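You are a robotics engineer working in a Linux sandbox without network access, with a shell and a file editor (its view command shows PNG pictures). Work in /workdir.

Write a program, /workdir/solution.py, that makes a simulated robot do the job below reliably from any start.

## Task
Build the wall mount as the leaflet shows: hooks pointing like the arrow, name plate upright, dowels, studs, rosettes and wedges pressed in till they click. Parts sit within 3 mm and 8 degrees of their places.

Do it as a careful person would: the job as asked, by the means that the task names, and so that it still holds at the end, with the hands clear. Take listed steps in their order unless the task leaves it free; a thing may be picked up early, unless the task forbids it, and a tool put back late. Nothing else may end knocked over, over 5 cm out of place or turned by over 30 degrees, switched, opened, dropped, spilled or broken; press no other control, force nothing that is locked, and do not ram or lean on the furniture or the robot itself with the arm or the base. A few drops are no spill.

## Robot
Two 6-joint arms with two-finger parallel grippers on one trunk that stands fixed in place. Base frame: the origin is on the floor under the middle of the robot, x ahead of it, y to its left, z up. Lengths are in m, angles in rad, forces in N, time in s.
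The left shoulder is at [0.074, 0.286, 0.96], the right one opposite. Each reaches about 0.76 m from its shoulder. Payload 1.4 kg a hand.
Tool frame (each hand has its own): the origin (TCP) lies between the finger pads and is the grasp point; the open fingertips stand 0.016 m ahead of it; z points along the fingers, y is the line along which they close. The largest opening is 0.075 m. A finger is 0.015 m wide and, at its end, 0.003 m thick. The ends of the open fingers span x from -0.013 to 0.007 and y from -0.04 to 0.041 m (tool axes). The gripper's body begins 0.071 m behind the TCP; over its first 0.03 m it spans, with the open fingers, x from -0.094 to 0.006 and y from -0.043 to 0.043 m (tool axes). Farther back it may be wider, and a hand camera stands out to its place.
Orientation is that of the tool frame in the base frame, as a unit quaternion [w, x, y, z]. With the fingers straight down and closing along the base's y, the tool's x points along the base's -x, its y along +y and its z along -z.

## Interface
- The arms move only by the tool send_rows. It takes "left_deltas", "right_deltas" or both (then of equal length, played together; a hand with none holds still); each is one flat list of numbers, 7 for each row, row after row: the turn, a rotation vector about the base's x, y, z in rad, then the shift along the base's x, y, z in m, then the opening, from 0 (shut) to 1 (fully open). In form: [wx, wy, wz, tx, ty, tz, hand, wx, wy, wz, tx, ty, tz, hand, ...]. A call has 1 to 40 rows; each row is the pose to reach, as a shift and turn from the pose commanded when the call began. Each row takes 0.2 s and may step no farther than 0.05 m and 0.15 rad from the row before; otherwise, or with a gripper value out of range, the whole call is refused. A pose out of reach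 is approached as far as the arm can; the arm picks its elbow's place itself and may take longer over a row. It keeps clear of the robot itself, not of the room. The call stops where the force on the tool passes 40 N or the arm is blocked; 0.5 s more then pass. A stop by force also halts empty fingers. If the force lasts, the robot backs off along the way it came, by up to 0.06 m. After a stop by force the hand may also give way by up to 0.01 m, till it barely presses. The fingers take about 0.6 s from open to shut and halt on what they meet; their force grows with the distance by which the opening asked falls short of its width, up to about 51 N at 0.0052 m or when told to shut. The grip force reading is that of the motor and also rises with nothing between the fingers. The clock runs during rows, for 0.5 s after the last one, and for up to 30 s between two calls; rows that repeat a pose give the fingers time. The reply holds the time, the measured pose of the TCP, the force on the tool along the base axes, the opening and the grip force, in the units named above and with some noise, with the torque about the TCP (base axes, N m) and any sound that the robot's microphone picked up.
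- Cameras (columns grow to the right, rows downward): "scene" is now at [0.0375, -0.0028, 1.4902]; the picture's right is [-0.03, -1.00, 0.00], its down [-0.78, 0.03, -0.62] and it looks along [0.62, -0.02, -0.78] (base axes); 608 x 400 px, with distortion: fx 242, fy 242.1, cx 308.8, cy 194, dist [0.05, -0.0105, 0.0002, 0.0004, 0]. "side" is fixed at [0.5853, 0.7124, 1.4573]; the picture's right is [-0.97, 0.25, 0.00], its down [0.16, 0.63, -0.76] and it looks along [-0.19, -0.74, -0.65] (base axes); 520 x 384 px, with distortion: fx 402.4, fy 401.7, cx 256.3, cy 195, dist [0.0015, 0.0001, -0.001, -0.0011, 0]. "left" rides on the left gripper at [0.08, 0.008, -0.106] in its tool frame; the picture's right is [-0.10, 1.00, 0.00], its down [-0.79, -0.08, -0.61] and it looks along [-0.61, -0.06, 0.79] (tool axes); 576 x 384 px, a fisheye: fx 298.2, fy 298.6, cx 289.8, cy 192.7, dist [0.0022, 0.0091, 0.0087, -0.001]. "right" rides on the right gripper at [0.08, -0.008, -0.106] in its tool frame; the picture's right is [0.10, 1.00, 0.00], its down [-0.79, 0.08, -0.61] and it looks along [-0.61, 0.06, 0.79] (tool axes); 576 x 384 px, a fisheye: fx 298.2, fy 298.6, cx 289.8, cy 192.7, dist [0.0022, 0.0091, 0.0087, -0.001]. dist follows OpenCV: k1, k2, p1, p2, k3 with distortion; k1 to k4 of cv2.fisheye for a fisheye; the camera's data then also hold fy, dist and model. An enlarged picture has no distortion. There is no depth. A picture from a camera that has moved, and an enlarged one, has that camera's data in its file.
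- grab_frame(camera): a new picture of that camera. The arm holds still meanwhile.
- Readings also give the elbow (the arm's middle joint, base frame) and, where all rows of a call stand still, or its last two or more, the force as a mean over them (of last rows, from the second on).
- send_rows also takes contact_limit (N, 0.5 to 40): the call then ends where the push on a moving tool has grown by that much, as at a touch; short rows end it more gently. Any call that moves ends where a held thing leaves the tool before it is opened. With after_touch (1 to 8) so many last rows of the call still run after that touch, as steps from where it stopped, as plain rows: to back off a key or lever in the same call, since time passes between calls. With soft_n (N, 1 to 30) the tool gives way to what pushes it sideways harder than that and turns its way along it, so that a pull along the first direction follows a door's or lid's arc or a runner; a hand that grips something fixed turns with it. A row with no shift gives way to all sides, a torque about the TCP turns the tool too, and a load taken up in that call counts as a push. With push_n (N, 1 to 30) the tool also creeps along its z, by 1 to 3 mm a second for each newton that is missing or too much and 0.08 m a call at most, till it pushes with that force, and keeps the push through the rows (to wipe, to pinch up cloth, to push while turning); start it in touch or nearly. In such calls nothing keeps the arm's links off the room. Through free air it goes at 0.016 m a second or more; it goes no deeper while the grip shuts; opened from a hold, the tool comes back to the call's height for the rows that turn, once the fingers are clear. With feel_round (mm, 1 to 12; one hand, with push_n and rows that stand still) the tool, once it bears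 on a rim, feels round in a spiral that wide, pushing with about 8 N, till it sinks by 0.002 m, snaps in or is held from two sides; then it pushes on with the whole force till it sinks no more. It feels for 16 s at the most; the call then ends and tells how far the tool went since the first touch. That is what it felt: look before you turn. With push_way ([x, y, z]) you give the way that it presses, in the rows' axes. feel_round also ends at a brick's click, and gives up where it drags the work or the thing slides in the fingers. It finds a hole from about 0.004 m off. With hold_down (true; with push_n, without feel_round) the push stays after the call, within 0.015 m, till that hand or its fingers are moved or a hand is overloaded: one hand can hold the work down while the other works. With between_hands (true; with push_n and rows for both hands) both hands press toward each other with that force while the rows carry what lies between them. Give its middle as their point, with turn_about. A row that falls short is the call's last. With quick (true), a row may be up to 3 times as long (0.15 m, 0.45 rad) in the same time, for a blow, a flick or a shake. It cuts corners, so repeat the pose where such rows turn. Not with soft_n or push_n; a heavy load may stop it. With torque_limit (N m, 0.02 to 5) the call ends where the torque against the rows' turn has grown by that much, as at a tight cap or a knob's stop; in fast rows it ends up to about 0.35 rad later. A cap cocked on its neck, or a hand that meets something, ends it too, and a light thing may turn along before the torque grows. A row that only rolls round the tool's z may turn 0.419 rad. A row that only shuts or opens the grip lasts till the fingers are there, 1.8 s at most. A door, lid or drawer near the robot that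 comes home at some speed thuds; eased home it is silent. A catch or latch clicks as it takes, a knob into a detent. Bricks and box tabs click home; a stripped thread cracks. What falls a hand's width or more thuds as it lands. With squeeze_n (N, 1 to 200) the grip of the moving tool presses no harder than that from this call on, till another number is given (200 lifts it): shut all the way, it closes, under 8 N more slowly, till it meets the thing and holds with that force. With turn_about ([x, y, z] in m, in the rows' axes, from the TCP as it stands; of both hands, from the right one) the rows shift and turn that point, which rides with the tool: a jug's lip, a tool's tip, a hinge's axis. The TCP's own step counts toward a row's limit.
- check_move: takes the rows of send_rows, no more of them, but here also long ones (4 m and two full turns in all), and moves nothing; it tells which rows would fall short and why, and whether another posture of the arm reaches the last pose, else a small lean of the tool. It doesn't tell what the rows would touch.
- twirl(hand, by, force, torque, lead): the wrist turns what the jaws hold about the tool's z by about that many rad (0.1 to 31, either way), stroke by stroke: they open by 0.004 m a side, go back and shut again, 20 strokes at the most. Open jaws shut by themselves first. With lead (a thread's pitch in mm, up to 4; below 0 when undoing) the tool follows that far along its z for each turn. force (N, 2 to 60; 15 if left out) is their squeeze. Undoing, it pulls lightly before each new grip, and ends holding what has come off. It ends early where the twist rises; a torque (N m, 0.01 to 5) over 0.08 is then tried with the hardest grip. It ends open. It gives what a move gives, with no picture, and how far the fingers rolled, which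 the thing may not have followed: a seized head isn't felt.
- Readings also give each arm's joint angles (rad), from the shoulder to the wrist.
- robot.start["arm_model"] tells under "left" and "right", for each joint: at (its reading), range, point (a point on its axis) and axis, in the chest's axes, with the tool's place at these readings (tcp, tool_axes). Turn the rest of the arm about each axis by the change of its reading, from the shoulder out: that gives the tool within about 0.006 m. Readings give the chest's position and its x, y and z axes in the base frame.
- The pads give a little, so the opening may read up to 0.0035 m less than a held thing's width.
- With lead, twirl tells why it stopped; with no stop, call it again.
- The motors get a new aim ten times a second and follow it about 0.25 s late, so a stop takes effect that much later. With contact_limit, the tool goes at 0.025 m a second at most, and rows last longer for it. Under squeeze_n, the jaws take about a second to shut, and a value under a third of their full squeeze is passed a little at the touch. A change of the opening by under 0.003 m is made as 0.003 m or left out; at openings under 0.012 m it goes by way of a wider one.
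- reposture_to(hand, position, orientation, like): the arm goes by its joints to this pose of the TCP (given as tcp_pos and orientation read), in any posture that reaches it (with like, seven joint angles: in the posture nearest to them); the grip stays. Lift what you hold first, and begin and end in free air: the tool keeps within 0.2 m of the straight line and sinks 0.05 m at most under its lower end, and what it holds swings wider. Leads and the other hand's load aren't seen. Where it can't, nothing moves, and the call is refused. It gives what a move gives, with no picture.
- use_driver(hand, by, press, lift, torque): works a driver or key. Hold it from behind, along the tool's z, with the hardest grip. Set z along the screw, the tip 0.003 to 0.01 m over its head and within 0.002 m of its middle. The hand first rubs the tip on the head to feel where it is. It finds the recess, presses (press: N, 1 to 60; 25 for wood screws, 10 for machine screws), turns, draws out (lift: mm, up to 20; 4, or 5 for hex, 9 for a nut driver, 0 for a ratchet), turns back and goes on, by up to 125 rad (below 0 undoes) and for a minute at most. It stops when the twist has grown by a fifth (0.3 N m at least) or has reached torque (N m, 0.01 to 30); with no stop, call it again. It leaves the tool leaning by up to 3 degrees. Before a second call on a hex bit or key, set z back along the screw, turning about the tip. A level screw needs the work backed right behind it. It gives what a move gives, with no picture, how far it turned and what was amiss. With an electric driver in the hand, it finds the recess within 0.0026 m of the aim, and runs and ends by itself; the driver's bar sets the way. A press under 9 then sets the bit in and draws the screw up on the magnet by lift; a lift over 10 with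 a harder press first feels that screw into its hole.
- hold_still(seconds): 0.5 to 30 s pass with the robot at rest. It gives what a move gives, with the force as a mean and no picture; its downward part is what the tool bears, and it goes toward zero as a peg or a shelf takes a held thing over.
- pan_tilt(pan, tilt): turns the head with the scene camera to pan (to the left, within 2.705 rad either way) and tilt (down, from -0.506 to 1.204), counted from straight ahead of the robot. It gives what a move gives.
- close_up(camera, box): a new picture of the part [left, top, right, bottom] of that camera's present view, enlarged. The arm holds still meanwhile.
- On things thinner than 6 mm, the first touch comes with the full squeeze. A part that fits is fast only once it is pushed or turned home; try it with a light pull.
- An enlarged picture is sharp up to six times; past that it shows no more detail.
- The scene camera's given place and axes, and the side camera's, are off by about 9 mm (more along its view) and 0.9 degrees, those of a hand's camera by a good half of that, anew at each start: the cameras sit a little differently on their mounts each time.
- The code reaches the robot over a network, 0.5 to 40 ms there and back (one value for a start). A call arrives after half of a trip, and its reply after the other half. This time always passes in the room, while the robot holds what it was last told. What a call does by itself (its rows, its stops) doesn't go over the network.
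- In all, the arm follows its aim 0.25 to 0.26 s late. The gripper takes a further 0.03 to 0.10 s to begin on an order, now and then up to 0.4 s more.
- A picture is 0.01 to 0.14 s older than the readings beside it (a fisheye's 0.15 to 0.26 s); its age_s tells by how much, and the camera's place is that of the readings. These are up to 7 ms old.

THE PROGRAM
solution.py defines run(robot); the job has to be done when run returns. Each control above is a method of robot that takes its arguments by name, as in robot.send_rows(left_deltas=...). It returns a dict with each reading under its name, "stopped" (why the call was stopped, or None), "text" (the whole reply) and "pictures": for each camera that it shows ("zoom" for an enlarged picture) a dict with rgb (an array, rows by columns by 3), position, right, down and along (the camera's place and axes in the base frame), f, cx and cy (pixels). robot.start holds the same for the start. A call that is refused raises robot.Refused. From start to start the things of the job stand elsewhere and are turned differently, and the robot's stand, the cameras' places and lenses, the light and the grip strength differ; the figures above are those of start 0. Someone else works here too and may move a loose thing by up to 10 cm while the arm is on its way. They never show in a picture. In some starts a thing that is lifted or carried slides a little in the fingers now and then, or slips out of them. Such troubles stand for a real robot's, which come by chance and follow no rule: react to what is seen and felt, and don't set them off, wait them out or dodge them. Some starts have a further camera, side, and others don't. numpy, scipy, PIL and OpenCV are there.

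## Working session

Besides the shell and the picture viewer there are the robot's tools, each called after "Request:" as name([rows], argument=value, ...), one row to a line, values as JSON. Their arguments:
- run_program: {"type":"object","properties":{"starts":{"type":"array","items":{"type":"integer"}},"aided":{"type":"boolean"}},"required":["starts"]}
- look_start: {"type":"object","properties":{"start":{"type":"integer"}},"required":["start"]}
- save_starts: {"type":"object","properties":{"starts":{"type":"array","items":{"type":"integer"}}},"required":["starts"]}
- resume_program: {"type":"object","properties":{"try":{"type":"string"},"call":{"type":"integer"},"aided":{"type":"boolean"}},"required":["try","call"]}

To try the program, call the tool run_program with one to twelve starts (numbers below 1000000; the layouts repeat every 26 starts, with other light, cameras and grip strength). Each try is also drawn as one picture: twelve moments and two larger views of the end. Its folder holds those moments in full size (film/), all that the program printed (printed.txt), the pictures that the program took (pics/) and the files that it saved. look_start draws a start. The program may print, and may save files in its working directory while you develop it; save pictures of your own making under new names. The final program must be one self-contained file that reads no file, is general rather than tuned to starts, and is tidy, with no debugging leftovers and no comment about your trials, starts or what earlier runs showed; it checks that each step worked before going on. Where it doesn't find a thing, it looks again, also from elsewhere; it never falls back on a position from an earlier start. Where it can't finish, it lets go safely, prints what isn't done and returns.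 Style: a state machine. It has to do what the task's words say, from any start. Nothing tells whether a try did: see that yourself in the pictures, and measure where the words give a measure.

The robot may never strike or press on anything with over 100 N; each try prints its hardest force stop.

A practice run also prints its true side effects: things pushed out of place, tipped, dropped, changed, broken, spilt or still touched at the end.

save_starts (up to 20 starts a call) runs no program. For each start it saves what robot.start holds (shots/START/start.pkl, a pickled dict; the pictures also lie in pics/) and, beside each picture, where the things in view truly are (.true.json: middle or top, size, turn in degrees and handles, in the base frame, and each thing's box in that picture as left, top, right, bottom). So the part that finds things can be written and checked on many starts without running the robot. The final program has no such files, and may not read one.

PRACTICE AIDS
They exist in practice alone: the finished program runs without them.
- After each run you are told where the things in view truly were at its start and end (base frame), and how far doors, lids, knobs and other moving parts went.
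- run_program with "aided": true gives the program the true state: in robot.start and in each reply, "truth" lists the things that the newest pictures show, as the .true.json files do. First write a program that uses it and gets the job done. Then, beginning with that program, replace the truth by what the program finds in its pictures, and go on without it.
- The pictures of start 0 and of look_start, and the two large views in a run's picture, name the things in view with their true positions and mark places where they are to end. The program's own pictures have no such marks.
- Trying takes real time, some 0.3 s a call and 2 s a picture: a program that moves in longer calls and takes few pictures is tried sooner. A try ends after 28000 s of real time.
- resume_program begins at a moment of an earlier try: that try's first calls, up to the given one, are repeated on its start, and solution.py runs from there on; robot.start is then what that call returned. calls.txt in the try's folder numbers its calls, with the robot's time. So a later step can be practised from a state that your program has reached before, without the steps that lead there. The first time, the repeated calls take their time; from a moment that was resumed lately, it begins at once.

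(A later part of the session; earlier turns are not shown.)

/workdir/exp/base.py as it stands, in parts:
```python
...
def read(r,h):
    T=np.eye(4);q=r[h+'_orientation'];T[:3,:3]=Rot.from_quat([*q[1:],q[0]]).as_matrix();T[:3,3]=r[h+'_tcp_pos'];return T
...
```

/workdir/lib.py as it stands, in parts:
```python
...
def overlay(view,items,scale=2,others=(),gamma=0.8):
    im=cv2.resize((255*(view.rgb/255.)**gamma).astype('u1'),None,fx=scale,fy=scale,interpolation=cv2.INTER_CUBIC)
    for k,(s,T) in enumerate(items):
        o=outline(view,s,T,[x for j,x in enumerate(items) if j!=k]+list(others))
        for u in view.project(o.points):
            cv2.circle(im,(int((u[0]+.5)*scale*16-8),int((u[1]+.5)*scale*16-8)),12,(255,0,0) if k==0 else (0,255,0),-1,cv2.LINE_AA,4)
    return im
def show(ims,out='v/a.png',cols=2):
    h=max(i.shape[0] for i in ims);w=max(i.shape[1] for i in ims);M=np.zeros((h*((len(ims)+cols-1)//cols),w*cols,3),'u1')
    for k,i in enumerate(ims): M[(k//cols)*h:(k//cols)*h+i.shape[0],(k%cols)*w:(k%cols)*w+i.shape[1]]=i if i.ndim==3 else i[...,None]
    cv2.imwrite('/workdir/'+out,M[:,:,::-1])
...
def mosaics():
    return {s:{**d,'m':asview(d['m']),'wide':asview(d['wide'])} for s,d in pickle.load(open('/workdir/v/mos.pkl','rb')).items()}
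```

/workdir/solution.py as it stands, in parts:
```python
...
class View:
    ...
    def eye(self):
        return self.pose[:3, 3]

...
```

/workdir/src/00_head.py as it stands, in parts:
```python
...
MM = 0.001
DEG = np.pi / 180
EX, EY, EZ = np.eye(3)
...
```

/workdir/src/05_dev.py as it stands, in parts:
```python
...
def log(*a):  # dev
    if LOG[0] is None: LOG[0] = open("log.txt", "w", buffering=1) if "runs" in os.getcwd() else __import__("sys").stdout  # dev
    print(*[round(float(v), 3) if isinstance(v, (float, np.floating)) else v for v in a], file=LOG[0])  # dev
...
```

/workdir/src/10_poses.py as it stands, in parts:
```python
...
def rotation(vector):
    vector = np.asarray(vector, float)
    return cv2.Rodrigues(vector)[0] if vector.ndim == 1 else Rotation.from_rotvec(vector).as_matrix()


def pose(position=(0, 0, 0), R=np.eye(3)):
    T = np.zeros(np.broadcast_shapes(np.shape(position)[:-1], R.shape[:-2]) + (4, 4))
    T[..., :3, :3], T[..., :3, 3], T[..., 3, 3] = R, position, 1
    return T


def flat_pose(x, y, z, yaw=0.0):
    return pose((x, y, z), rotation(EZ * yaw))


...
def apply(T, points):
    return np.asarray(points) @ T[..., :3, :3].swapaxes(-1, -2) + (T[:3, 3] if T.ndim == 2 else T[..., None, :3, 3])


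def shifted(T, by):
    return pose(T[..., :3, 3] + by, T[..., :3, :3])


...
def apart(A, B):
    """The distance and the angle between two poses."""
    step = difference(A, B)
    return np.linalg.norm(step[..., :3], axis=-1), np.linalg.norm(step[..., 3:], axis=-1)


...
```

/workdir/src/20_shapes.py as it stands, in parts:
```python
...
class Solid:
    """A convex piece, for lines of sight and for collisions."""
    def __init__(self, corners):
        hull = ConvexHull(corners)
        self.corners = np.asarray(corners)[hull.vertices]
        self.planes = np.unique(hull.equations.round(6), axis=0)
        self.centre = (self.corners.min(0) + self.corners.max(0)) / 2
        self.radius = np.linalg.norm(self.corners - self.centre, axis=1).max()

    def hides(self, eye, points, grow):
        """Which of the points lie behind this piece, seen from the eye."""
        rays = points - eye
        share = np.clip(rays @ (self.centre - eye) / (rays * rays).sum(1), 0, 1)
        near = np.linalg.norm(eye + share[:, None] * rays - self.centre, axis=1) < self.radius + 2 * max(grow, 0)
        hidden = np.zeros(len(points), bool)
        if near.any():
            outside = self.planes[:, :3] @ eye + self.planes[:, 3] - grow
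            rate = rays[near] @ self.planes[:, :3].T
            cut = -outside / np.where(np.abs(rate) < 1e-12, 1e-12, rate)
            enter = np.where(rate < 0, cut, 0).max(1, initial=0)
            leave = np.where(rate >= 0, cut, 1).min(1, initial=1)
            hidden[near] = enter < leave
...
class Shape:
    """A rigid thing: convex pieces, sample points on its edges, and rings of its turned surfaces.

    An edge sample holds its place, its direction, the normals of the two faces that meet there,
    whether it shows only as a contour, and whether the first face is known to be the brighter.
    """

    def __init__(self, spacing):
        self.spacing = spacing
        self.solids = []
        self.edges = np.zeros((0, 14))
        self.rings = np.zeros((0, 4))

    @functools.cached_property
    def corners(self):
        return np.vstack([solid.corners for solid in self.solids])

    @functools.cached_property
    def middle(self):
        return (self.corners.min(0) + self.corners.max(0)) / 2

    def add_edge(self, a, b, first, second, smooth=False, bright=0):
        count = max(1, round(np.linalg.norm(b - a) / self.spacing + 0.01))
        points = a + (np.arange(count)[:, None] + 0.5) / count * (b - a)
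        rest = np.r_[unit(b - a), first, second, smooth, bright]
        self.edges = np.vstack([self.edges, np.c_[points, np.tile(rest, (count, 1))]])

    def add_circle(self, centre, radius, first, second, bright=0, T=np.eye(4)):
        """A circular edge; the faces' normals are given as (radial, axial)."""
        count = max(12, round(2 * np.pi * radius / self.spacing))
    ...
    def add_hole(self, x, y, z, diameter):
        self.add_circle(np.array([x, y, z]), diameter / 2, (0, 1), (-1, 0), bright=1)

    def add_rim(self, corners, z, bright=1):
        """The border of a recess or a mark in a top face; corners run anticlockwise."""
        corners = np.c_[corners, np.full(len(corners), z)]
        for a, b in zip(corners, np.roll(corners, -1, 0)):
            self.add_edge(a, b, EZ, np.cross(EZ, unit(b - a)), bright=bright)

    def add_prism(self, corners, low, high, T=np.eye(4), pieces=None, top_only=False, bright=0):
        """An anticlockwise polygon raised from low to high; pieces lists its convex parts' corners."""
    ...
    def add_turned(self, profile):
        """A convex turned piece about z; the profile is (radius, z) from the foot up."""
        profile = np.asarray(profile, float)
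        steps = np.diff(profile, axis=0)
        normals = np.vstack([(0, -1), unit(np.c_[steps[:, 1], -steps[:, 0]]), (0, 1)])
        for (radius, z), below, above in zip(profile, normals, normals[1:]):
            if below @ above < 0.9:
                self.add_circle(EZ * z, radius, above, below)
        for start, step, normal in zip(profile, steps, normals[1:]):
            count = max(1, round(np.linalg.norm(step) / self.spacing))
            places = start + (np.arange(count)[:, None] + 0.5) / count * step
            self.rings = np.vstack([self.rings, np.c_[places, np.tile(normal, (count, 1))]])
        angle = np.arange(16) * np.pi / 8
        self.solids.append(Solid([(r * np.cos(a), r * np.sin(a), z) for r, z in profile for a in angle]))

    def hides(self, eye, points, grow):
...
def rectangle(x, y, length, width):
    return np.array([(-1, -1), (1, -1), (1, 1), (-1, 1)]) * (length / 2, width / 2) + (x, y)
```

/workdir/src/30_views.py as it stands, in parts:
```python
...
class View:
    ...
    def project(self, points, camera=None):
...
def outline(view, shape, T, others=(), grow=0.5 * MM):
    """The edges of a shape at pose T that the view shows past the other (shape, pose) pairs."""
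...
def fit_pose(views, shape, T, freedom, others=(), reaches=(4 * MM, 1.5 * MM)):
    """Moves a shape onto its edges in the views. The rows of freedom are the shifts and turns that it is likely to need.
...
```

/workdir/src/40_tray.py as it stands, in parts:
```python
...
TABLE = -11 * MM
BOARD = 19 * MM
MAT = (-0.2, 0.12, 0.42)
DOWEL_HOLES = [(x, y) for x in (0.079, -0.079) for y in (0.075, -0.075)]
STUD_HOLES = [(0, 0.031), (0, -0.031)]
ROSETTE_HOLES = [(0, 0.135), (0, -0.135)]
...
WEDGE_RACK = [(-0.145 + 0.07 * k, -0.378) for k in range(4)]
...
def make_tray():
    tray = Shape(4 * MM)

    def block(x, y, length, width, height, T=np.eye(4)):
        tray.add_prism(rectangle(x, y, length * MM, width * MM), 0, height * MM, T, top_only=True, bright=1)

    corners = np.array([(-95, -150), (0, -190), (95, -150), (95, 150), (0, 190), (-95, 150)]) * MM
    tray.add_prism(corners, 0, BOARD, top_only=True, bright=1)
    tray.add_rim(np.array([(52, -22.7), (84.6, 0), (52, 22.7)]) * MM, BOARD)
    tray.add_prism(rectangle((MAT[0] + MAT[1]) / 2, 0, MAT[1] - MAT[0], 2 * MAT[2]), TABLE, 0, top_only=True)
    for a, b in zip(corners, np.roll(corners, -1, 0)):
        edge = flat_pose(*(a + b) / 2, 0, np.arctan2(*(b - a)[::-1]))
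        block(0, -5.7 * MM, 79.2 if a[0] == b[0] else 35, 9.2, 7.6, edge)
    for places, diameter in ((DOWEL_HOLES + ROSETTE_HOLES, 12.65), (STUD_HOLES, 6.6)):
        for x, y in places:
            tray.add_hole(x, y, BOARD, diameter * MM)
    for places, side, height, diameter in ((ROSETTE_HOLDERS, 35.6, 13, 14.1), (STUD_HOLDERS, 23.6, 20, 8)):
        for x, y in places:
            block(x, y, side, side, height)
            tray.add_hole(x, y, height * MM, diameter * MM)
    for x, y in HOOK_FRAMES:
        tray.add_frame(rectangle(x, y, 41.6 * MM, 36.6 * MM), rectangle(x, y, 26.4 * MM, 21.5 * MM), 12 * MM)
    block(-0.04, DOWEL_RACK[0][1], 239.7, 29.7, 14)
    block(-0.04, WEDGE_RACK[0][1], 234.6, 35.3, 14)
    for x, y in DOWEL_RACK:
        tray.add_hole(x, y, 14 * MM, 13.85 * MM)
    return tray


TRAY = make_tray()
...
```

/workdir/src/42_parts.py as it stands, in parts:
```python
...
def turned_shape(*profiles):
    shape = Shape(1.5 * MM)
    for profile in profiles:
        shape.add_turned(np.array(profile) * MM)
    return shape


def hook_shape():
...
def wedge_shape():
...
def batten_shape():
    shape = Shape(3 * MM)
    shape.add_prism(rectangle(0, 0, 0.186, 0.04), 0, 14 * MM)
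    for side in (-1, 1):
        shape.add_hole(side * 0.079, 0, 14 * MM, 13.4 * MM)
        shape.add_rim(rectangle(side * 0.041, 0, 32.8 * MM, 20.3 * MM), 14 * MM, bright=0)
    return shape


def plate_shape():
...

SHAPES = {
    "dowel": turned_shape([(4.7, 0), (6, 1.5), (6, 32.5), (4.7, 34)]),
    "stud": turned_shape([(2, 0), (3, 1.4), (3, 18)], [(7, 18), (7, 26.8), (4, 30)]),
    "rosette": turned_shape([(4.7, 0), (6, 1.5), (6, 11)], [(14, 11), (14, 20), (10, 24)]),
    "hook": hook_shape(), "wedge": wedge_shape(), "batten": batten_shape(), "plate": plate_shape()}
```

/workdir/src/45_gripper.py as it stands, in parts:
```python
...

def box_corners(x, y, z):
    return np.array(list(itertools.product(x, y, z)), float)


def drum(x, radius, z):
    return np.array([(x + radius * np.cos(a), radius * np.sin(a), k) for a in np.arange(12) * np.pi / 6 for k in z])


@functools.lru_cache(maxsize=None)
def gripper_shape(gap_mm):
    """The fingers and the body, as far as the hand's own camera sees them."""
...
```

```bash
cd /workdir
python3 - <<'E'
import re
p='/workdir/src/20_shapes.py';t=open(p).read()
t=t.replace('''        self.radius = np.linalg.norm(self.corners - self.centre, axis=1).max()
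''','''        self.radius = np.linalg.norm(self.corners - self.centre, axis=1).max()

    def skin(self, spacing):
        """Points that cover the surface."""
        seams, faces = [], []
        for a, b, c in self.corners[ConvexHull(self.corners).simplices]:
            count = int(np.linalg.norm([a - b, b - c, c - a], axis=1).max() / spacing * 2) + 1
            u, v = np.triu_indices(count + 1)
            points = a + np.outer(u / count, b - a) + np.outer(1 - v / count, c - a)
            seams.append(points[(u == 0) | (v == count) | (u == v)])
            faces.append(points)
        points = np.vstack([self.corners, *seams, *faces])
        return points[np.unique((points / spacing).round(), axis=0, return_index=True)[1]]
''')
t=t.replace('''    """A rigid thing: convex pieces, sample points on its edges, and rings of its turned surfaces.
''','''    """A rigid thing: convex pieces, the mouths of its holes, points on its edges, and rings of its turned surfaces.
''')
t=t.replace('''        self.solids = []
''','''        self.solids = []
        self.mouths = []
''')
t=t.replace('''    def add_edge(self''','''    @functools.cached_property
    def size(self):
        return np.linalg.norm(np.ptp(self.corners, axis=0))

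    @functools.cached_property
    def skin(self):
        return np.vstack([solid.skin(self.spacing + MM) for solid in self.solids])

    def add_edge(self''',1)
t=t.replace('''        self.add_circle(np.array([x, y, z]), diameter / 2, (0, 1), (-1, 0), bright=1)
''','''        self.add_circle(np.array([x, y, z]), diameter / 2, (0, 1), (-1, 0), bright=1)
        self.mouths.append(drum(x, y, diameter / 2, [z]))

    def add_slot(self, corners, z):
        self.add_rim(corners, z, bright=0)
        self.mouths.append(np.c_[corners, np.full(len(corners), z)])
''')
t=t.replace('''        angle = np.arange(16) * np.pi / 8
        self.solids.append(Solid([(r * np.cos(a), r * np.sin(a), z) for r, z in profile for a in angle]))
''','''        self.solids.append(Solid(np.vstack([drum(0, 0, radius, [z]) for radius, z in profile])))
''')
t+='''

def box_corners(x, y, z):
    return np.array(list(itertools.product(x, y, z)), float)


def drum(x, y, radius, heights):
    angles = np.arange(16) * np.pi / 8
    return np.array([(x + radius * np.cos(a), y + radius * np.sin(a), z) for a in angles for z in heights])
'''
open(p,'w').write(t)
p='/workdir/src/45_gripper.py';t=open(p).read()
t=re.sub(r'def box_corners.*?@functools','@functools',t,flags=re.S)
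open(p,'w').write(t)
p='/workdir/src/42_parts.py';t=open(p).read()
t=t.replace("shape.add_rim(rectangle(side * 0.041, 0, 32.8 * MM, 20.3 * MM), 14 * MM, bright=0)","shape.add_slot(rectangle(side * 0.041, 0, 32.8 * MM, 20.3 * MM), 14 * MM)")
open(p,'w').write(t)
E
cat > /tmp/s.py <<'E'
from lib import *
M=mosaics()
print([ (n,(c*1000).round(1),y,t) for n,c,y,t,_ in M[1]['truth']])
ims=[]
for s in (1,12):
    v=M[s]['m'];
    T=[flat_pose(x,y,0) for x,y in WEDGE_RACK]
    im=overlay(v,[(SHAPES['wedge'],t) for t in T],2,[(TRAY,np.eye(4))]);u=v.project([-.04,-.4,0]).astype(int)*2
    ims.append(im[u[1]-520:u[1]+400,u[0]-260:u[0]+240])
show(ims)
E
./py /tmp/s.py
```

```text
[('stud', array([-134., -112.,   15.]), 135.0, 0), ('dowel', array([-192., -396.,   17.]), -154.0, 0), ('dowel', array([-135., -192.,   17.]), -41.0, 0), ('dowel', array([ -30., -285.,   17.]), 77.0, 0), ('dowel', array([  52., -218.,   17.]), 66.0, 0), ('plate', array([-170.,   17.,    4.]), 178.0, 0), ('hook', array([-132.,  464.,   -2.]), -156.0, 90), ('hook', array([-41., 309.,  35.]), 127.0, 0), ('hook', array([ 11., 466.,  -2.]), -119.0, 90), ('hook', array([117., 392.,  35.]), -104.0, 0), ('wedge', array([-145., -378.,   18.]), -90.0, 0), ('wedge', array([ -75., -378.,   18.]), -90.0, 0), ('wedge', array([  -5., -378.,   18.]), -90.0, 0), ('wedge', array([  65., -378.,   18.]), -90.0, 0), ('batten', array([-20., 245.,   7.]), -90.0, 0), ('batten', array([ 100., -429.,    4.]), -90.0, 25)]
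```

View /workdir/v/a.png

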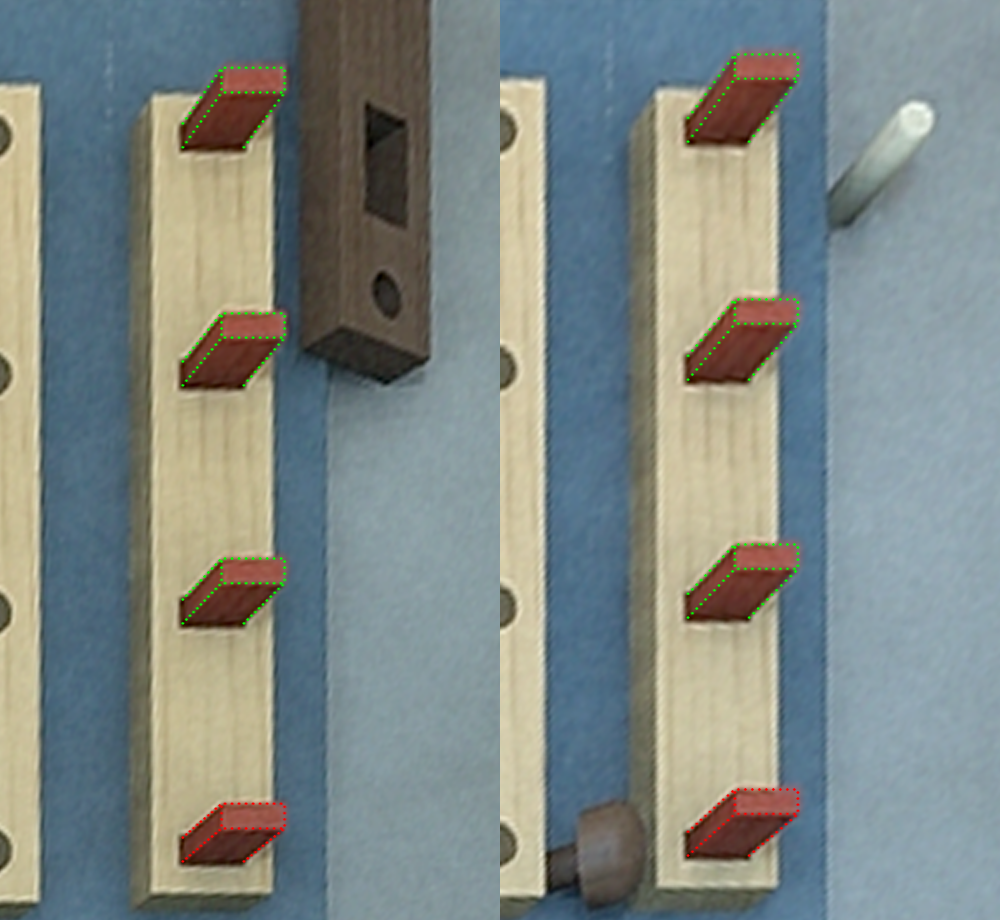

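```bash
cd /workdir && python3 - <<'E'
p='/workdir/src/40_tray.py';t=open(p).read()
t=t.replace('''        tray.add_hole(x, y, 14 * MM, 13.85 * MM)
''','''        tray.add_hole(x, y, 14 * MM, 13.85 * MM)
    tray.mouths += [box_corners(x + np.array([-4.4, 4.4]) * MM, y + np.array([-9.8, 9.8]) * MM, [14 * MM])
                    for x, y in WEDGE_RACK]
''')
t=t.replace('''    corners = np.array([(-95, -150)''','''    tray.add_prism(rectangle((MAT[0] + MAT[1]) / 2, 0, MAT[1] - MAT[0], 2 * MAT[2]), TABLE, 0, top_only=True)
    corners = np.array([(-95, -150)''')
t=t.replace('''    tray.add_prism(rectangle((MAT[0] + MAT[1]) / 2, 0, MAT[1] - MAT[0], 2 * MAT[2]), TABLE, 0, top_only=True)
    for a, b in zip''','''    for a, b in zip''')
t=t.replace('''MAT = (-0.2, 0.12, 0.42)
''','''MAT = (-0.2, 0.12, 0.42)
TABLE_TOP = (-0.235, 0.3, 0.6)
''')
open(p,'w').write(t)
p='/workdir/src/42_parts.py';t=open(p).read()
i=t.index('SHAPES = {')
t=t[:i]+'''def resting(shape, roll, pitch):
    """The pose of a shape that is rolled and pitched by so many degrees and rests at the origin."""
    R = rotation(EX * roll * DEG) @ rotation(EY * pitch * DEG)
    return pose(-np.r_[(R @ shape.middle)[:2], (shape.corners @ R[2]).min()], R)


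# A way to rest: the pose, and the turn about the vertical after which it looks the same (0 if round).
Rest = namedtuple("Rest", "pose period")
Kind = namedtuple("Kind", "name count colour shape rests")


def kind_of(name, count, colour, shape, rests):
    return Kind(name, count, colour, shape, [Rest(resting(shape, roll, pitch), period * DEG)
                                             for roll, pitch, period in rests])


DOWEL = kind_of("dowel", 4, "pale", turned_shape([(4.7, 0), (6, 1.5), (6, 32.5), (4.7, 34)]),
                [(0, 0, 0), (0, 90, 180)])
BATTEN = kind_of("batten", 2, "walnut", batten_shape(), [(0, 0, 180), (90, 0, 180), (25, 0, 360)])
PLATE = kind_of("plate", 1, "slate", plate_shape(), [(0, 0, 180), (0, 90, 360), (0, 25, 360), (0, 180, 180)])
STUD = kind_of("stud", 2, "brass", turned_shape([(2, 0), (3, 1.4), (3, 18)], [(7, 18), (7, 26.8), (4, 30)]),
               [(0, 0, 0), (0, 180, 0), (0, 90, 360)])
ROSETTE = kind_of("rosette", 2, "walnut", turned_shape([(4.7, 0), (6, 1.5), (6, 11)], [(14, 11), (14, 20), (10, 24)]),
                  [(0, 0, 0), (0, 180, 0), (0, 90, 360), (0, 50, 360)])
HOOK = kind_of("hook", 4, "pale", hook_shape(),
               [(0, 0, 360), (90, 0, 360), (-90, 0, 360), (0, -90, 360), (0, 180, 360), (0, 75, 360)])
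WEDGE = kind_of("wedge", 4, "red", wedge_shape(), [(0, 0, 180), (0, 90, 360), (90, 0, 360), (0, 180, 180)])
KINDS = (DOWEL, BATTEN, PLATE, STUD, ROSETTE, HOOK, WEDGE)


class Part:
    """One of the parts, where it was last seen; place is the place in the wall mount that it has been fitted to."""

    def __init__(self, kind, T, merit=0.0):
        self.kind, self.pose, self.merit = kind, T, merit
        self.place = None

    @property
    def middle(self):
        return apply(self.pose, self.kind.shape.middle)


def shapes_of(parts):
    return [(TRAY, np.eye(4))] + [(part.kind.shape, part.pose) for part in parts]
'''
open(p,'w').write(t)
E
cat > src/43_relief.py <<'E'
# ---------------------------------------------------------------- heights

class Relief:
    """How high things stand at each square millimetre of the work frame."""
    CORNER = np.array([-0.6, -0.8])

    def __init__(self, heights=None):
        self.heights = np.full((1000, 1600), TABLE, np.float32) if heights is None else heights

    def cells(self, points):
        return np.clip((points[..., :2] - self.CORNER) / MM + 0.5, 0, np.array(self.heights.shape) - 1).astype(np.int32)

    def at(self, points):
        cells = self.cells(points)
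        return self.heights[cells[..., 0], cells[..., 1]]

    def fill(self, corners, height, heights=None):
        hull = cv2.convexHull(np.ascontiguousarray(self.cells(corners)[:, ::-1]))
        cv2.fillConvexPoly(self.heights if heights is None else heights, hull, float(height))

    def plus(self, things):
        """A copy to which these (shape, pose) pairs are added."""
        heights = self.heights.copy()
        for shape, T in things:
            cells = self.cells(apply(T, shape.corners))
            whole = tuple(slice(low, high + 1) for low, high in zip(cells.min(0), cells.max(0)))
            before = heights[whole].copy()
            for solid in shape.solids:
                cells = self.cells(apply(T, solid.corners))
                window = tuple(slice(low, high + 1) for low, high in zip(cells.min(0), cells.max(0)))
                spots = np.moveaxis(np.mgrid[window], 0, -1) * MM + self.CORNER - T[:2, 3]
                normals = solid.planes[:, :3] @ T[:3, :3].T
                slope = np.where(np.abs(normals[:, 2]) < 1e-6, 1e-6, normals[:, 2])
                cuts = T[2, 3] - (spots @ normals[:, :2].T + solid.planes[:, 3]) / slope
                top, bottom = cuts[..., slope > 0].min(-1), cuts[..., slope < 0].max(-1)
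                heights[window] = np.maximum(heights[window], np.where(top >= bottom, top, TABLE))
            for mouth in shape.mouths if abs(T[2, 2]) > 0.95 else ():
                self.fill(apply(T, mouth), T[2, 3], heights)
            heights[whole] = np.maximum(heights[whole], before)
        return Relief(heights)

    def grown(self, millimetres):
        """A copy in which things are wider all round; narrower for a negative number."""
        disc = cv2.getStructuringElement(cv2.MORPH_ELLIPSE, (2 * abs(millimetres) + 1,) * 2)
        return Relief((cv2.dilate if millimetres > 0 else cv2.erode)(self.heights, disc))

    def clearance(self, points):
        """The least height of a cloud of points, or of each in a stack, over what stands below."""
        return (points[..., 2] - self.at(points)).min(-1)


BARE_TRAY = Relief().plus(shapes_of([]))
E
cat > src/55_finding.py <<'E'
# ---------------------------------------------------------------- finding the parts

# Tones are log(red / green), log(blue / green) and log(green) under white light: their means and spreads.
TONES = {name: np.array(tone, np.float32) for name, tone in {
    "mat": ((-0.79, 0.72, -1.57), (0.12, 0.12, 0.45)), "table": ((-0.3, 0.37, -0.9), (0.08, 0.07, 0.45)),
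    "board": ((0.03, -0.08, -0.05), (0.07, 0.12, 0.2)), "wood": ((0.0, -0.1, -1.2), (0.16, 0.22, 0.8)),
    "pale": ((-0.12, 0.04, -0.9), (0.17, 0.13, 0.9)), "walnut": ((0.2, 0.05, -2.5), (0.17, 0.15, 0.6)),
    "slate": ((-0.1, 0.3, -2.4), (0.16, 0.16, 0.55)), "brass": ((0.25, -0.95, -1.7), (0.22, 0.4, 1.0)),
    "red": ((1.3, -0.15, -3.0), (0.35, 0.25, 0.7))}.items()}
GROUNDS = ("table", "mat", "board", "wood")
COLOURS = ("pale", "walnut", "slate", "brass", "red")
WAYS = 8
LETTERS = "MY PROPS"


def tone_match(tones, mean, spread):
    """The log-likelihood of each tone."""
    return -0.5 * (((tones - mean) / spread) ** 2).sum(-1) - np.log(spread).sum()


class Evidence:
    """What a view straight down tells at each spot: how likely each colour of part is, and which edges run there."""
    GRAIN = 1.2 * MM

    def __init__(self, view):
        self.view = view
        self.zoom = view.eye[2] / view.focal[0] / self.GRAIN
        small = cv2.resize(LINEAR[view.rgb], None, fx=self.zoom, fy=self.zoom, interpolation=cv2.INTER_AREA)
        light = np.log(small + 0.004)
        tones = np.stack([light[..., 0] - light[..., 1], light[..., 2] - light[..., 1], light[..., 1]], -1)
        self.shown = cv2.erode((small.max(2) > 0).astype(np.uint8), np.ones((5, 5), np.uint8)) > 0
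        self.ground = self.grounds()
        tones -= np.median(tones[(self.ground == 1) & self.shown], axis=0) - TONES["mat"][0]
        usual = np.max([self.ground_match(tones, k) for k in range(len(GROUNDS))], axis=0)
        matches = {colour: tone_match(tones, *TONES[colour]) for colour in COLOURS}
        self.likely = {}
        for colour in COLOURS:
            rival = np.max([usual] + [matches[c] - 1.5 for c in COLOURS if c != colour], axis=0)
            self.likely[colour] = np.tanh((matches[colour] - np.maximum(rival, -4)) / 3) * self.shown
        self.likely["slate"] = np.maximum(self.likely["slate"], np.minimum(self.likely["brass"], 0.6))
        self.steps = self.edge_strengths(np.log(small + 0.03))
        self.free = self.shown.astype(np.uint8)

    def pixels(self, points):
        return (self.view.project(points) + 0.5) * self.zoom - 0.5

    def paint(self, canvas, corners, value):
        hull = cv2.convexHull((np.clip(self.pixels(corners), -4000, 4000) * 8).round().astype(np.int32))
        cv2.fillConvexPoly(canvas, hull, value, shift=3)

    def grounds(self):
        """Which of GROUNDS each spot shows where no part stands."""
        ground = np.zeros(self.shown.shape, np.uint8)
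        self.paint(ground, TRAY.solids[0].corners, 1)
        for solid in TRAY.solids[1:]:
            self.paint(ground, solid.corners, 3)
        for solid in TRAY.solids[1:]:
            self.paint(ground, solid.corners[solid.corners[:, 2] > MM], 2)
        for mouth in TRAY.mouths:
            self.paint(ground, mouth, 3)
        return ground

    def ground_match(self, tones, index):
        """How well each tone suits one of GROUNDS, whose tint is taken from the spots around."""
        mean, spread = TONES[GROUNDS[index]]
        region = (self.ground == index) & self.shown
        few = tones[::4, ::4]
        local = np.broadcast_to(mean, few.shape)
        for width in (2.5, 1.5):
            weight = (region[::4, ::4] * np.exp(-0.5 * (((few - local) / spread / width) ** 2).sum(-1)))[..., None]
            sums = cv2.GaussianBlur(np.dstack([few * weight, weight]).astype(np.float32), (0, 0), 12)
            local = (sums[..., :3] + 0.003 * mean) / (sums[..., 3:] + 0.003)
        local = cv2.resize(local, region.shape[::-1])
        shade = np.clip(tones[..., 2] - local[..., 2], -0.6, 0)
        local[..., 2] += shade
        near = cv2.dilate(region.astype(np.uint8), np.ones((3, 3), np.uint8)) > 0
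        return np.where(near, tone_match(tones, local, spread * np.float32((1, 1, 0.6))) + 2 * shade, -20)

    @staticmethod
    def edge_strengths(light):
        right, down = (cv2.Sobel(light, cv2.CV_32F, *way, scale=1 / 8) for way in ((1, 0), (0, 1)))
        xx, xy, yy = (right * right).sum(2), (right * down).sum(2), (down * down).sum(2)
        steps = []
        for angle in np.arange(WAYS) * np.pi / WAYS:
            c, s = np.float32(np.cos(angle)), np.float32(np.sin(angle))
            across = c * c * xx + 2 * c * s * xy + s * s * yy
            steps.append(cv2.dilate(across / (across + 4 * (xx + yy - across) + 0.08 ** 2), np.ones((3, 3), np.uint8)))
        return np.array(steps)

    def explain(self, shape, T):
        """Marks the spots that a known thing covers."""
        covered = np.zeros_like(self.free)
        for solid in shape.solids:
            self.paint(covered, apply(T, solid.corners), 1)
        self.free[cv2.dilate(covered, np.ones((3, 3), np.uint8)) > 0] = 0

    def spots(self, kind, count):
        """Points of the mat's plane over which the kind's colour shows most."""
        width = kind.shape.size / 5 / self.GRAIN
        amount = cv2.GaussianBlur(np.maximum(self.likely[kind.colour], 0) * self.free, (0, 0), width)
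        found = []
        for _ in range(count):
            _, most, _, (column, row) = cv2.minMaxLoc(amount)
            if most < 0.08:
                break
            cv2.circle(amount, (column, row), int(width * 2), 0, -1)
            offset = ((np.array([column, row]) + 0.5) / self.zoom - 0.5 - self.view.middle) * self.zoom * self.GRAIN
            found.append(np.r_[self.view.eye[:2] - offset[::-1], 0])
        return found

    def stencil(self, kind, T, others=()):
        """Points on the edges of a part, within it and around it, with the layer that tests each and its weight."""
        line = outline(self.view, kind.shape, T, others)
        every = slice(None, None, len(line.points) // 70 + 1)
        points, out, contour = line.points[every], line.out[every], line.contour[every]
        across = self.pixels(points + out * 1e-4) - self.pixels(points)
        ways = np.round(np.arctan2(across[:, 1], across[:, 0]) / np.pi * WAYS).astype(int) % WAYS
        groups = [(points, ways, 1.0), ((points - out * 2.4 * MM)[contour], WAYS, 0.7),
                  ((points + out * 2.8 * MM)[contour], WAYS + 1, 0.5)]
        return (np.vstack([p for p, _, _ in groups]), np.concatenate([np.broadcast_to(k, len(p)) for p, k, _ in groups]),
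                np.concatenate([np.full(len(p), weight / (len(p) + 3)) for p, _, weight in groups]))

    def layers(self, kind):
        likely = self.likely[kind.colour] * self.free
        return np.concatenate([(self.steps - 0.4) * self.free, [likely, -np.maximum(likely, 0)]])

    def scores(self, layers, stencil, shifts):
        """How well a stencil fits, for each pair of these shifts along x and along y."""
        points, layer, weight = stencil
        _, rows, columns = layers.shape
        moves = -np.outer(self.view.eye[2] / (self.view.eye[2] - points[:, 2]), shifts) / self.GRAIN
        column, row = (np.clip(start[:, None] + moves + 0.5, 0, size - 1).astype(np.int32)
                       for start, size in zip(self.pixels(points).T, (columns, rows)))
        index = ((layer[:, None] * rows + row) * columns)[:, :, None] + column[:, None, :]
        return np.tensordot(weight.astype(np.float32), layers.take(index), 1)

    def guesses(self, kind, layers, spot, level):
        """The best pose near a spot for each way in which the kind can rest, best first."""
        size, eye = kind.shape.size, self.view.eye
        shifts = np.linspace(-1, 1, 25) * (0.3 * size + 4 * MM)
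        found = []
        for rest in kind.rests:
            height = level + apply(rest.pose, kind.shape.middle)[2]
            x, y, _ = spot + (eye - spot) * height / eye[2]
            tries = []
            for yaw in np.linspace(0, rest.period, int(rest.period * size / (12 * MM)) + 1, endpoint=False):
                T = flat_pose(x, y, level, yaw) @ rest.pose
                scores = self.scores(layers, self.stencil(kind, T), shifts)
                i, j = np.unravel_index(scores.argmax(), scores.shape)
                tries.append((scores[i, j], shifted(T, (shifts[i], shifts[j], 0))))
            found.append(max(tries, key=lambda entry: entry[0]))
        return sorted(found, key=lambda entry: -entry[0])


def likely_moves(shift, rise, tilt, turn):
    return np.diag([shift, shift, rise, tilt, tilt, turn])


def footings(kind, T, eye, relief):
    """The poses that look like T from the eye and in which the part stands on something."""
    ray = apply(T, kind.shape.middle) - eye
    lowest = apply(T, kind.shape.corners)[:, 2].min()
    poses = shifted(T, np.outer(np.arange(TABLE - MM, 40 * MM, 0.5 * MM) - lowest, ray / ray[2]))
    miss = np.abs(relief.clearance(apply(poses, kind.shape.skin)))
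    dips = (miss < 2 * MM) & (miss <= np.r_[miss[1:], 1]) & (miss < np.r_[1, miss[:-1]])
    return poses[dips][:3]


def overhang(kind, T, relief):
    """How far the part's middle lies beyond the points on which it stands."""
    points = apply(T, kind.shape.skin)
    heights = points[:, 2] - relief.at(points)
    touching = cv2.convexHull(points[heights < heights.min() + 2 * MM, :2].astype(np.float32))
    return max(0.0, -cv2.pointPolygonTest(touching, tuple(apply(T, kind.shape.middle)[:2]), True))


class Finder:
    """Finds and checks parts in a view straight down."""

    def __init__(self, view, known):
        self.view, self.evidence = view, Evidence(view)
        self.parts = []
        for part in known:
            self.accept(part)

    def accept(self, part):
        self.parts.append(part)
        self.evidence.explain(part.kind.shape, part.pose)

    def rate(self, kind, T, layers, relief):
        """The part fitted to the picture from this pose on, with its merit."""
        near = [part for part in self.parts if np.linalg.norm(part.middle - apply(T, kind.shape.middle)) < 0.2]
        others = shapes_of(near)
        under = relief.at(apply(T, kind.shape.skin))
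        uneven = np.ptp(under) > 5 * MM and abs(T[2, 2]) < 0.99 or overhang(kind, T, relief) > 3 * MM
        T, support = fit_pose([self.view], kind.shape, T, likely_moves(3 * MM, 1e-5, (8 if uneven else 0.3) * DEG, 8 * DEG),
                              others, (3 * MM, 1.5 * MM))
        T = min([*footings(kind, T, self.view.eye, relief)] or [T], key=lambda U: apart(U, T)[0])
        score = self.evidence.scores(layers, self.evidence.stencil(kind, T, others), np.zeros(1))[0, 0]
        doubt = abs(relief.clearance(apply(T, kind.shape.skin))) * 30 + overhang(kind, T, relief) * 10
        return Part(kind, T, score + support.mean() - 0.4 - min(doubt, 0.3))

    def best_near(self, kind, spot, layers, relief):
        level = np.median(BARE_TRAY.at(spot + box_corners(*[np.linspace(-0.02, 0.02, 5)] * 2, [0])))
        guesses = self.evidence.guesses(kind, layers, spot, level)
        rated = [self.rate(kind, U, layers, relief) for score, T in guesses if score > max(0.1, guesses[0][0] - 0.25)
                 for U in [*footings(kind, T, self.view.eye, relief)] or [T]]
        return max(rated, key=lambda part: part.merit, default=Part(kind, np.eye(4), -1))

    def find(self, kind, count, least=0.45):
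        """Takes up to so many further parts of a kind into self.parts."""
        relief = BARE_TRAY.plus(shapes_of(self.parts)[1:]).grown(-1)
        tried = []
        for _ in range(count):
            layers = self.evidence.layers(kind)
            for spot in self.evidence.spots(kind, count + 4):
                if any(part.merit > 0.9 for _, part in tried):
                    break
                if all(np.linalg.norm(spot - other) > kind.shape.size / 5 for other, _ in tried):
                    tried.append((spot, self.best_near(kind, spot, layers, relief)))
            best = max((part for _, part in tried), key=lambda part: part.merit, default=None)
            log("   ", kind.name, [round(float(p.merit), 2) for _, p in tried])  # dev
            if best is None or best.merit < least:
                return
            self.accept(best)
            tried = [(spot, part) for spot, part in tried if np.linalg.norm(part.middle - best.middle) > kind.shape.size]
E
cat > exp/det.py <<'E'
from lib import *
import os
M=mosaics();ims=[];out={}
if not os.environ.get('V'): log.__globals__['LOG'][0]=open('/dev/null','w')
for s in map(int,sys.argv[1:]) if sys.argv[1:] else M:
    v=M[s]['m'];t0=time.time();f=Finder(v,[]);t1=time.time()
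    for k in (BATTEN,HOOK,PLATE,WEDGE,ROSETTE,STUD,DOWEL): f.find(k,k.count)
    msg=[]
    for n,c,yaw,tilt,t in M[s]['truth']:
        P=[p for p in f.parts if p.kind.name==n];p=min(P,key=lambda p:np.linalg.norm(p.middle-c),default=None)
        if p is None: msg.append(f'{n} none');continue
        e=(p.middle-c)*1000;tl=np.arccos(np.clip(p.pose[2,2],-1,1))/DEG;et=min(abs(tl-tilt),abs(180-tl-tilt) if n=='dowel' else 99)
        if np.linalg.norm(e)>2.5 or et>4: msg.append(f'{n} e={e.round(0)} tilt {tl:.0f}/{tilt} m{p.merit:.2f}')
    print(s,len(f.parts),'%.1f+%.1fs'%(t1-t0,time.time()-t1),' '.join('%s%.2f'%(k.name[0],min([p.merit for p in f.parts if p.kind is k],default=0)) for k in KINDS),msg,flush=True)
    out[s]=[(p.kind.name,p.pose) for p in f.parts]
    im=overlay(v,[(p.kind.shape,p.pose) for p in f.parts],1,[(TRAY,np.eye(4))]);cv2.imwrite(f'/tmp/det{s}.png',im[:,:,::-1])
    pickle.dump(out[s],open(f'/workdir/v/det{s}.pkl','wb'))
E
V=1 ./py exp/det.py 0 1
```

```text
    batten [0.34, 0.22, 1.2]
    batten [0.34, 0.22, 1.3]
    hook [1.06]
    hook [0.32, 0.55, 0.34, 0.2, 0.23, 0.36, 0.12, 0.21]
    hook [0.34, 0.2, 0.23, 0.36, 0.12, 0.21, 0.29, 0.21]
    plate [0.03, 0.8, 0.73, 0.21, 0.78]
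    wedge [1.27]
    wedge [0.67, 0.68, 0.79, 0.67, 0.78, 1.18]
    wedge [0.67, 0.79, 0.67, 0.78, 1.11]
    wedge [0.67, 0.67, 0.78, 0.67, 0.67, 0.66, 0.67]
    rosette [0.04, 0.17, -0.09, 0.01, 0.05, 0.22]
    stud [0.26, 0.26, 0.07, 0.57, 0.16, 0.32]
    stud [0.26, 0.26, 0.07, 0.16, 0.32, 0.14]
    dowel [0.12, 0.37, 0.09, 0.46, 0.2, 0.49, 0.15, 0.46]
    dowel [0.12, 0.37, 0.09, 0.46, 0.2, 0.15, 0.46, 0.36]
    dowel [0.12, 0.37, 0.09, 0.2, 0.15, 0.18, 0.49, 0.34]
    dowel [0.12, 0.37, 0.09, 0.2, 0.15, 0.18, 0.34, 0.11]
0 13 0.4+8.2s d0.46 b1.20 p0.80 s0.57 r0.00 h0.55 w0.78 ['stud e=[-195. -368.    0.] tilt 0/0 m0.57', 'dowel e=[ 50. 288. -11.] tilt 90/0 m0.49', 'dowel e=[-56. 527. -11.] tilt 90/0 m0.49', 'dowel e=[-198.  586.  -11.] tilt 90/0 m0.49', 'dowel e=[-272.  635.    0.] tilt 90/0 m0.49', 'plate e=[-114.  440.    1.] tilt 90/0 m0.80', 'hook e=[231. -28.   0.] tilt 0/0 m1.06', 'hook e=[225. 168.   0.] tilt 0/0 m1.06', 'hook e=[92. 11.  0.] tilt 0/0 m1.06', 'wedge e=[-2.  2.  4.] tilt 0/0 m1.11', 'wedge e=[-2.  2.  4.] tilt 0/0 m1.18', 'wedge e=[-10.   8.  14.] tilt 0/0 m0.78']
    batten [0.32, 0.68, 0.31, 0.82, 0.76, 0.29]
    batten [0.32, 0.68, 0.31, 0.76, 0.29, 1.28]
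    hook [1.09]
    hook [0.6, 0.66, 0.76, 1.07]
    hook [0.6, 0.66, 0.76, 0.81, 0.39, 0.66, 0.7, 0.77]
    hook [0.6, 0.76, 0.39, 0.7, 0.66, 0.66, 0.38, 0.54]
    plate [0.06, 0.05, 0.94]
    wedge [0.6, 0.5, 1.16]
    wedge [0.6, 0.5, 0.83, 0.57, 0.78, 0.89, 0.46, 1.31]
    wedge [0.6, 0.5, 0.57, 0.78, 0.89, 0.46, 0.45, 0.61]
    wedge [0.6, 0.57, 0.78, 0.45, 0.61, 0.44, 0.78, 0.57]
    rosette [0.04, 0.15, 0.08, 0.23, 0.08, 0.03]
    stud [0.35, 0.6, 0.38, 0.27, 0.33, 0.35]
    stud [0.35, 0.38, 0.27, 0.33, 0.35, 0.57]
    dowel [0.51, 0.38, 0.48, 0.49, 0.53, 0.54, 0.3, 0.57]
    dowel [0.38, 0.48, 0.49, 0.53, 0.43, 0.68, 0.49, 0.62]
    dowel [0.38, 0.48, 0.49, 0.53, 0.43, 0.49, 0.62, 0.58]
    dowel [0.48, 0.49, 0.53, 0.43, 0.49, 0.54, 0.53, 0.43]
1 17 0.3+9.4s d0.54 b0.82 p0.94 s0.57 r0.00 h0.76 w0.78 ['stud e=[-29. 132.   0.] tilt 0/0 m0.60', 'dowel e=[404. 262. -22.] tilt 90/0 m0.57', 'dowel e=[347.  58. -22.] tilt 90/0 m0.57', 'dowel e=[242. 151. -22.] tilt 90/0 m0.57', 'dowel e=[160.  84. -22.] tilt 90/0 m0.57', 'plate e=[ -97. -351.  -10.] tilt 180/0 m0.94', 'hook e=[143.   3.   1.] tilt 90/90 m1.09', 'hook e=[ 52. 158. -36.] tilt 90/0 m1.09', 'wedge e=[-3.  3.  7.] tilt 4/0 m1.16', 'wedge e=[-1.  1.  5.] tilt 5/0 m0.89', 'wedge e=[-10.   7.  14.] tilt 0/0 m0.78', 'batten e=[ 3.  0. -0.] tilt 24/25 m0.82']
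```

```bash
cd /workdir && cat > exp/ev.py <<'E'
from lib import *
M=mosaics();ims=[]
for s in map(int,sys.argv[1:]):
    e=Evidence(M[s]['m']);f=lambda c:(np.clip(e.likely[c],0,1)*255).astype('u1')
    ims+=[np.dstack([f('walnut'),f('pale'),f('slate')]),np.dstack([f('red')//1,f('brass'),(e.steps.max(0)*200).astype('u1')])]
show(ims)
E
./py exp/ev.py 0 1
```

```text
(no output)
```

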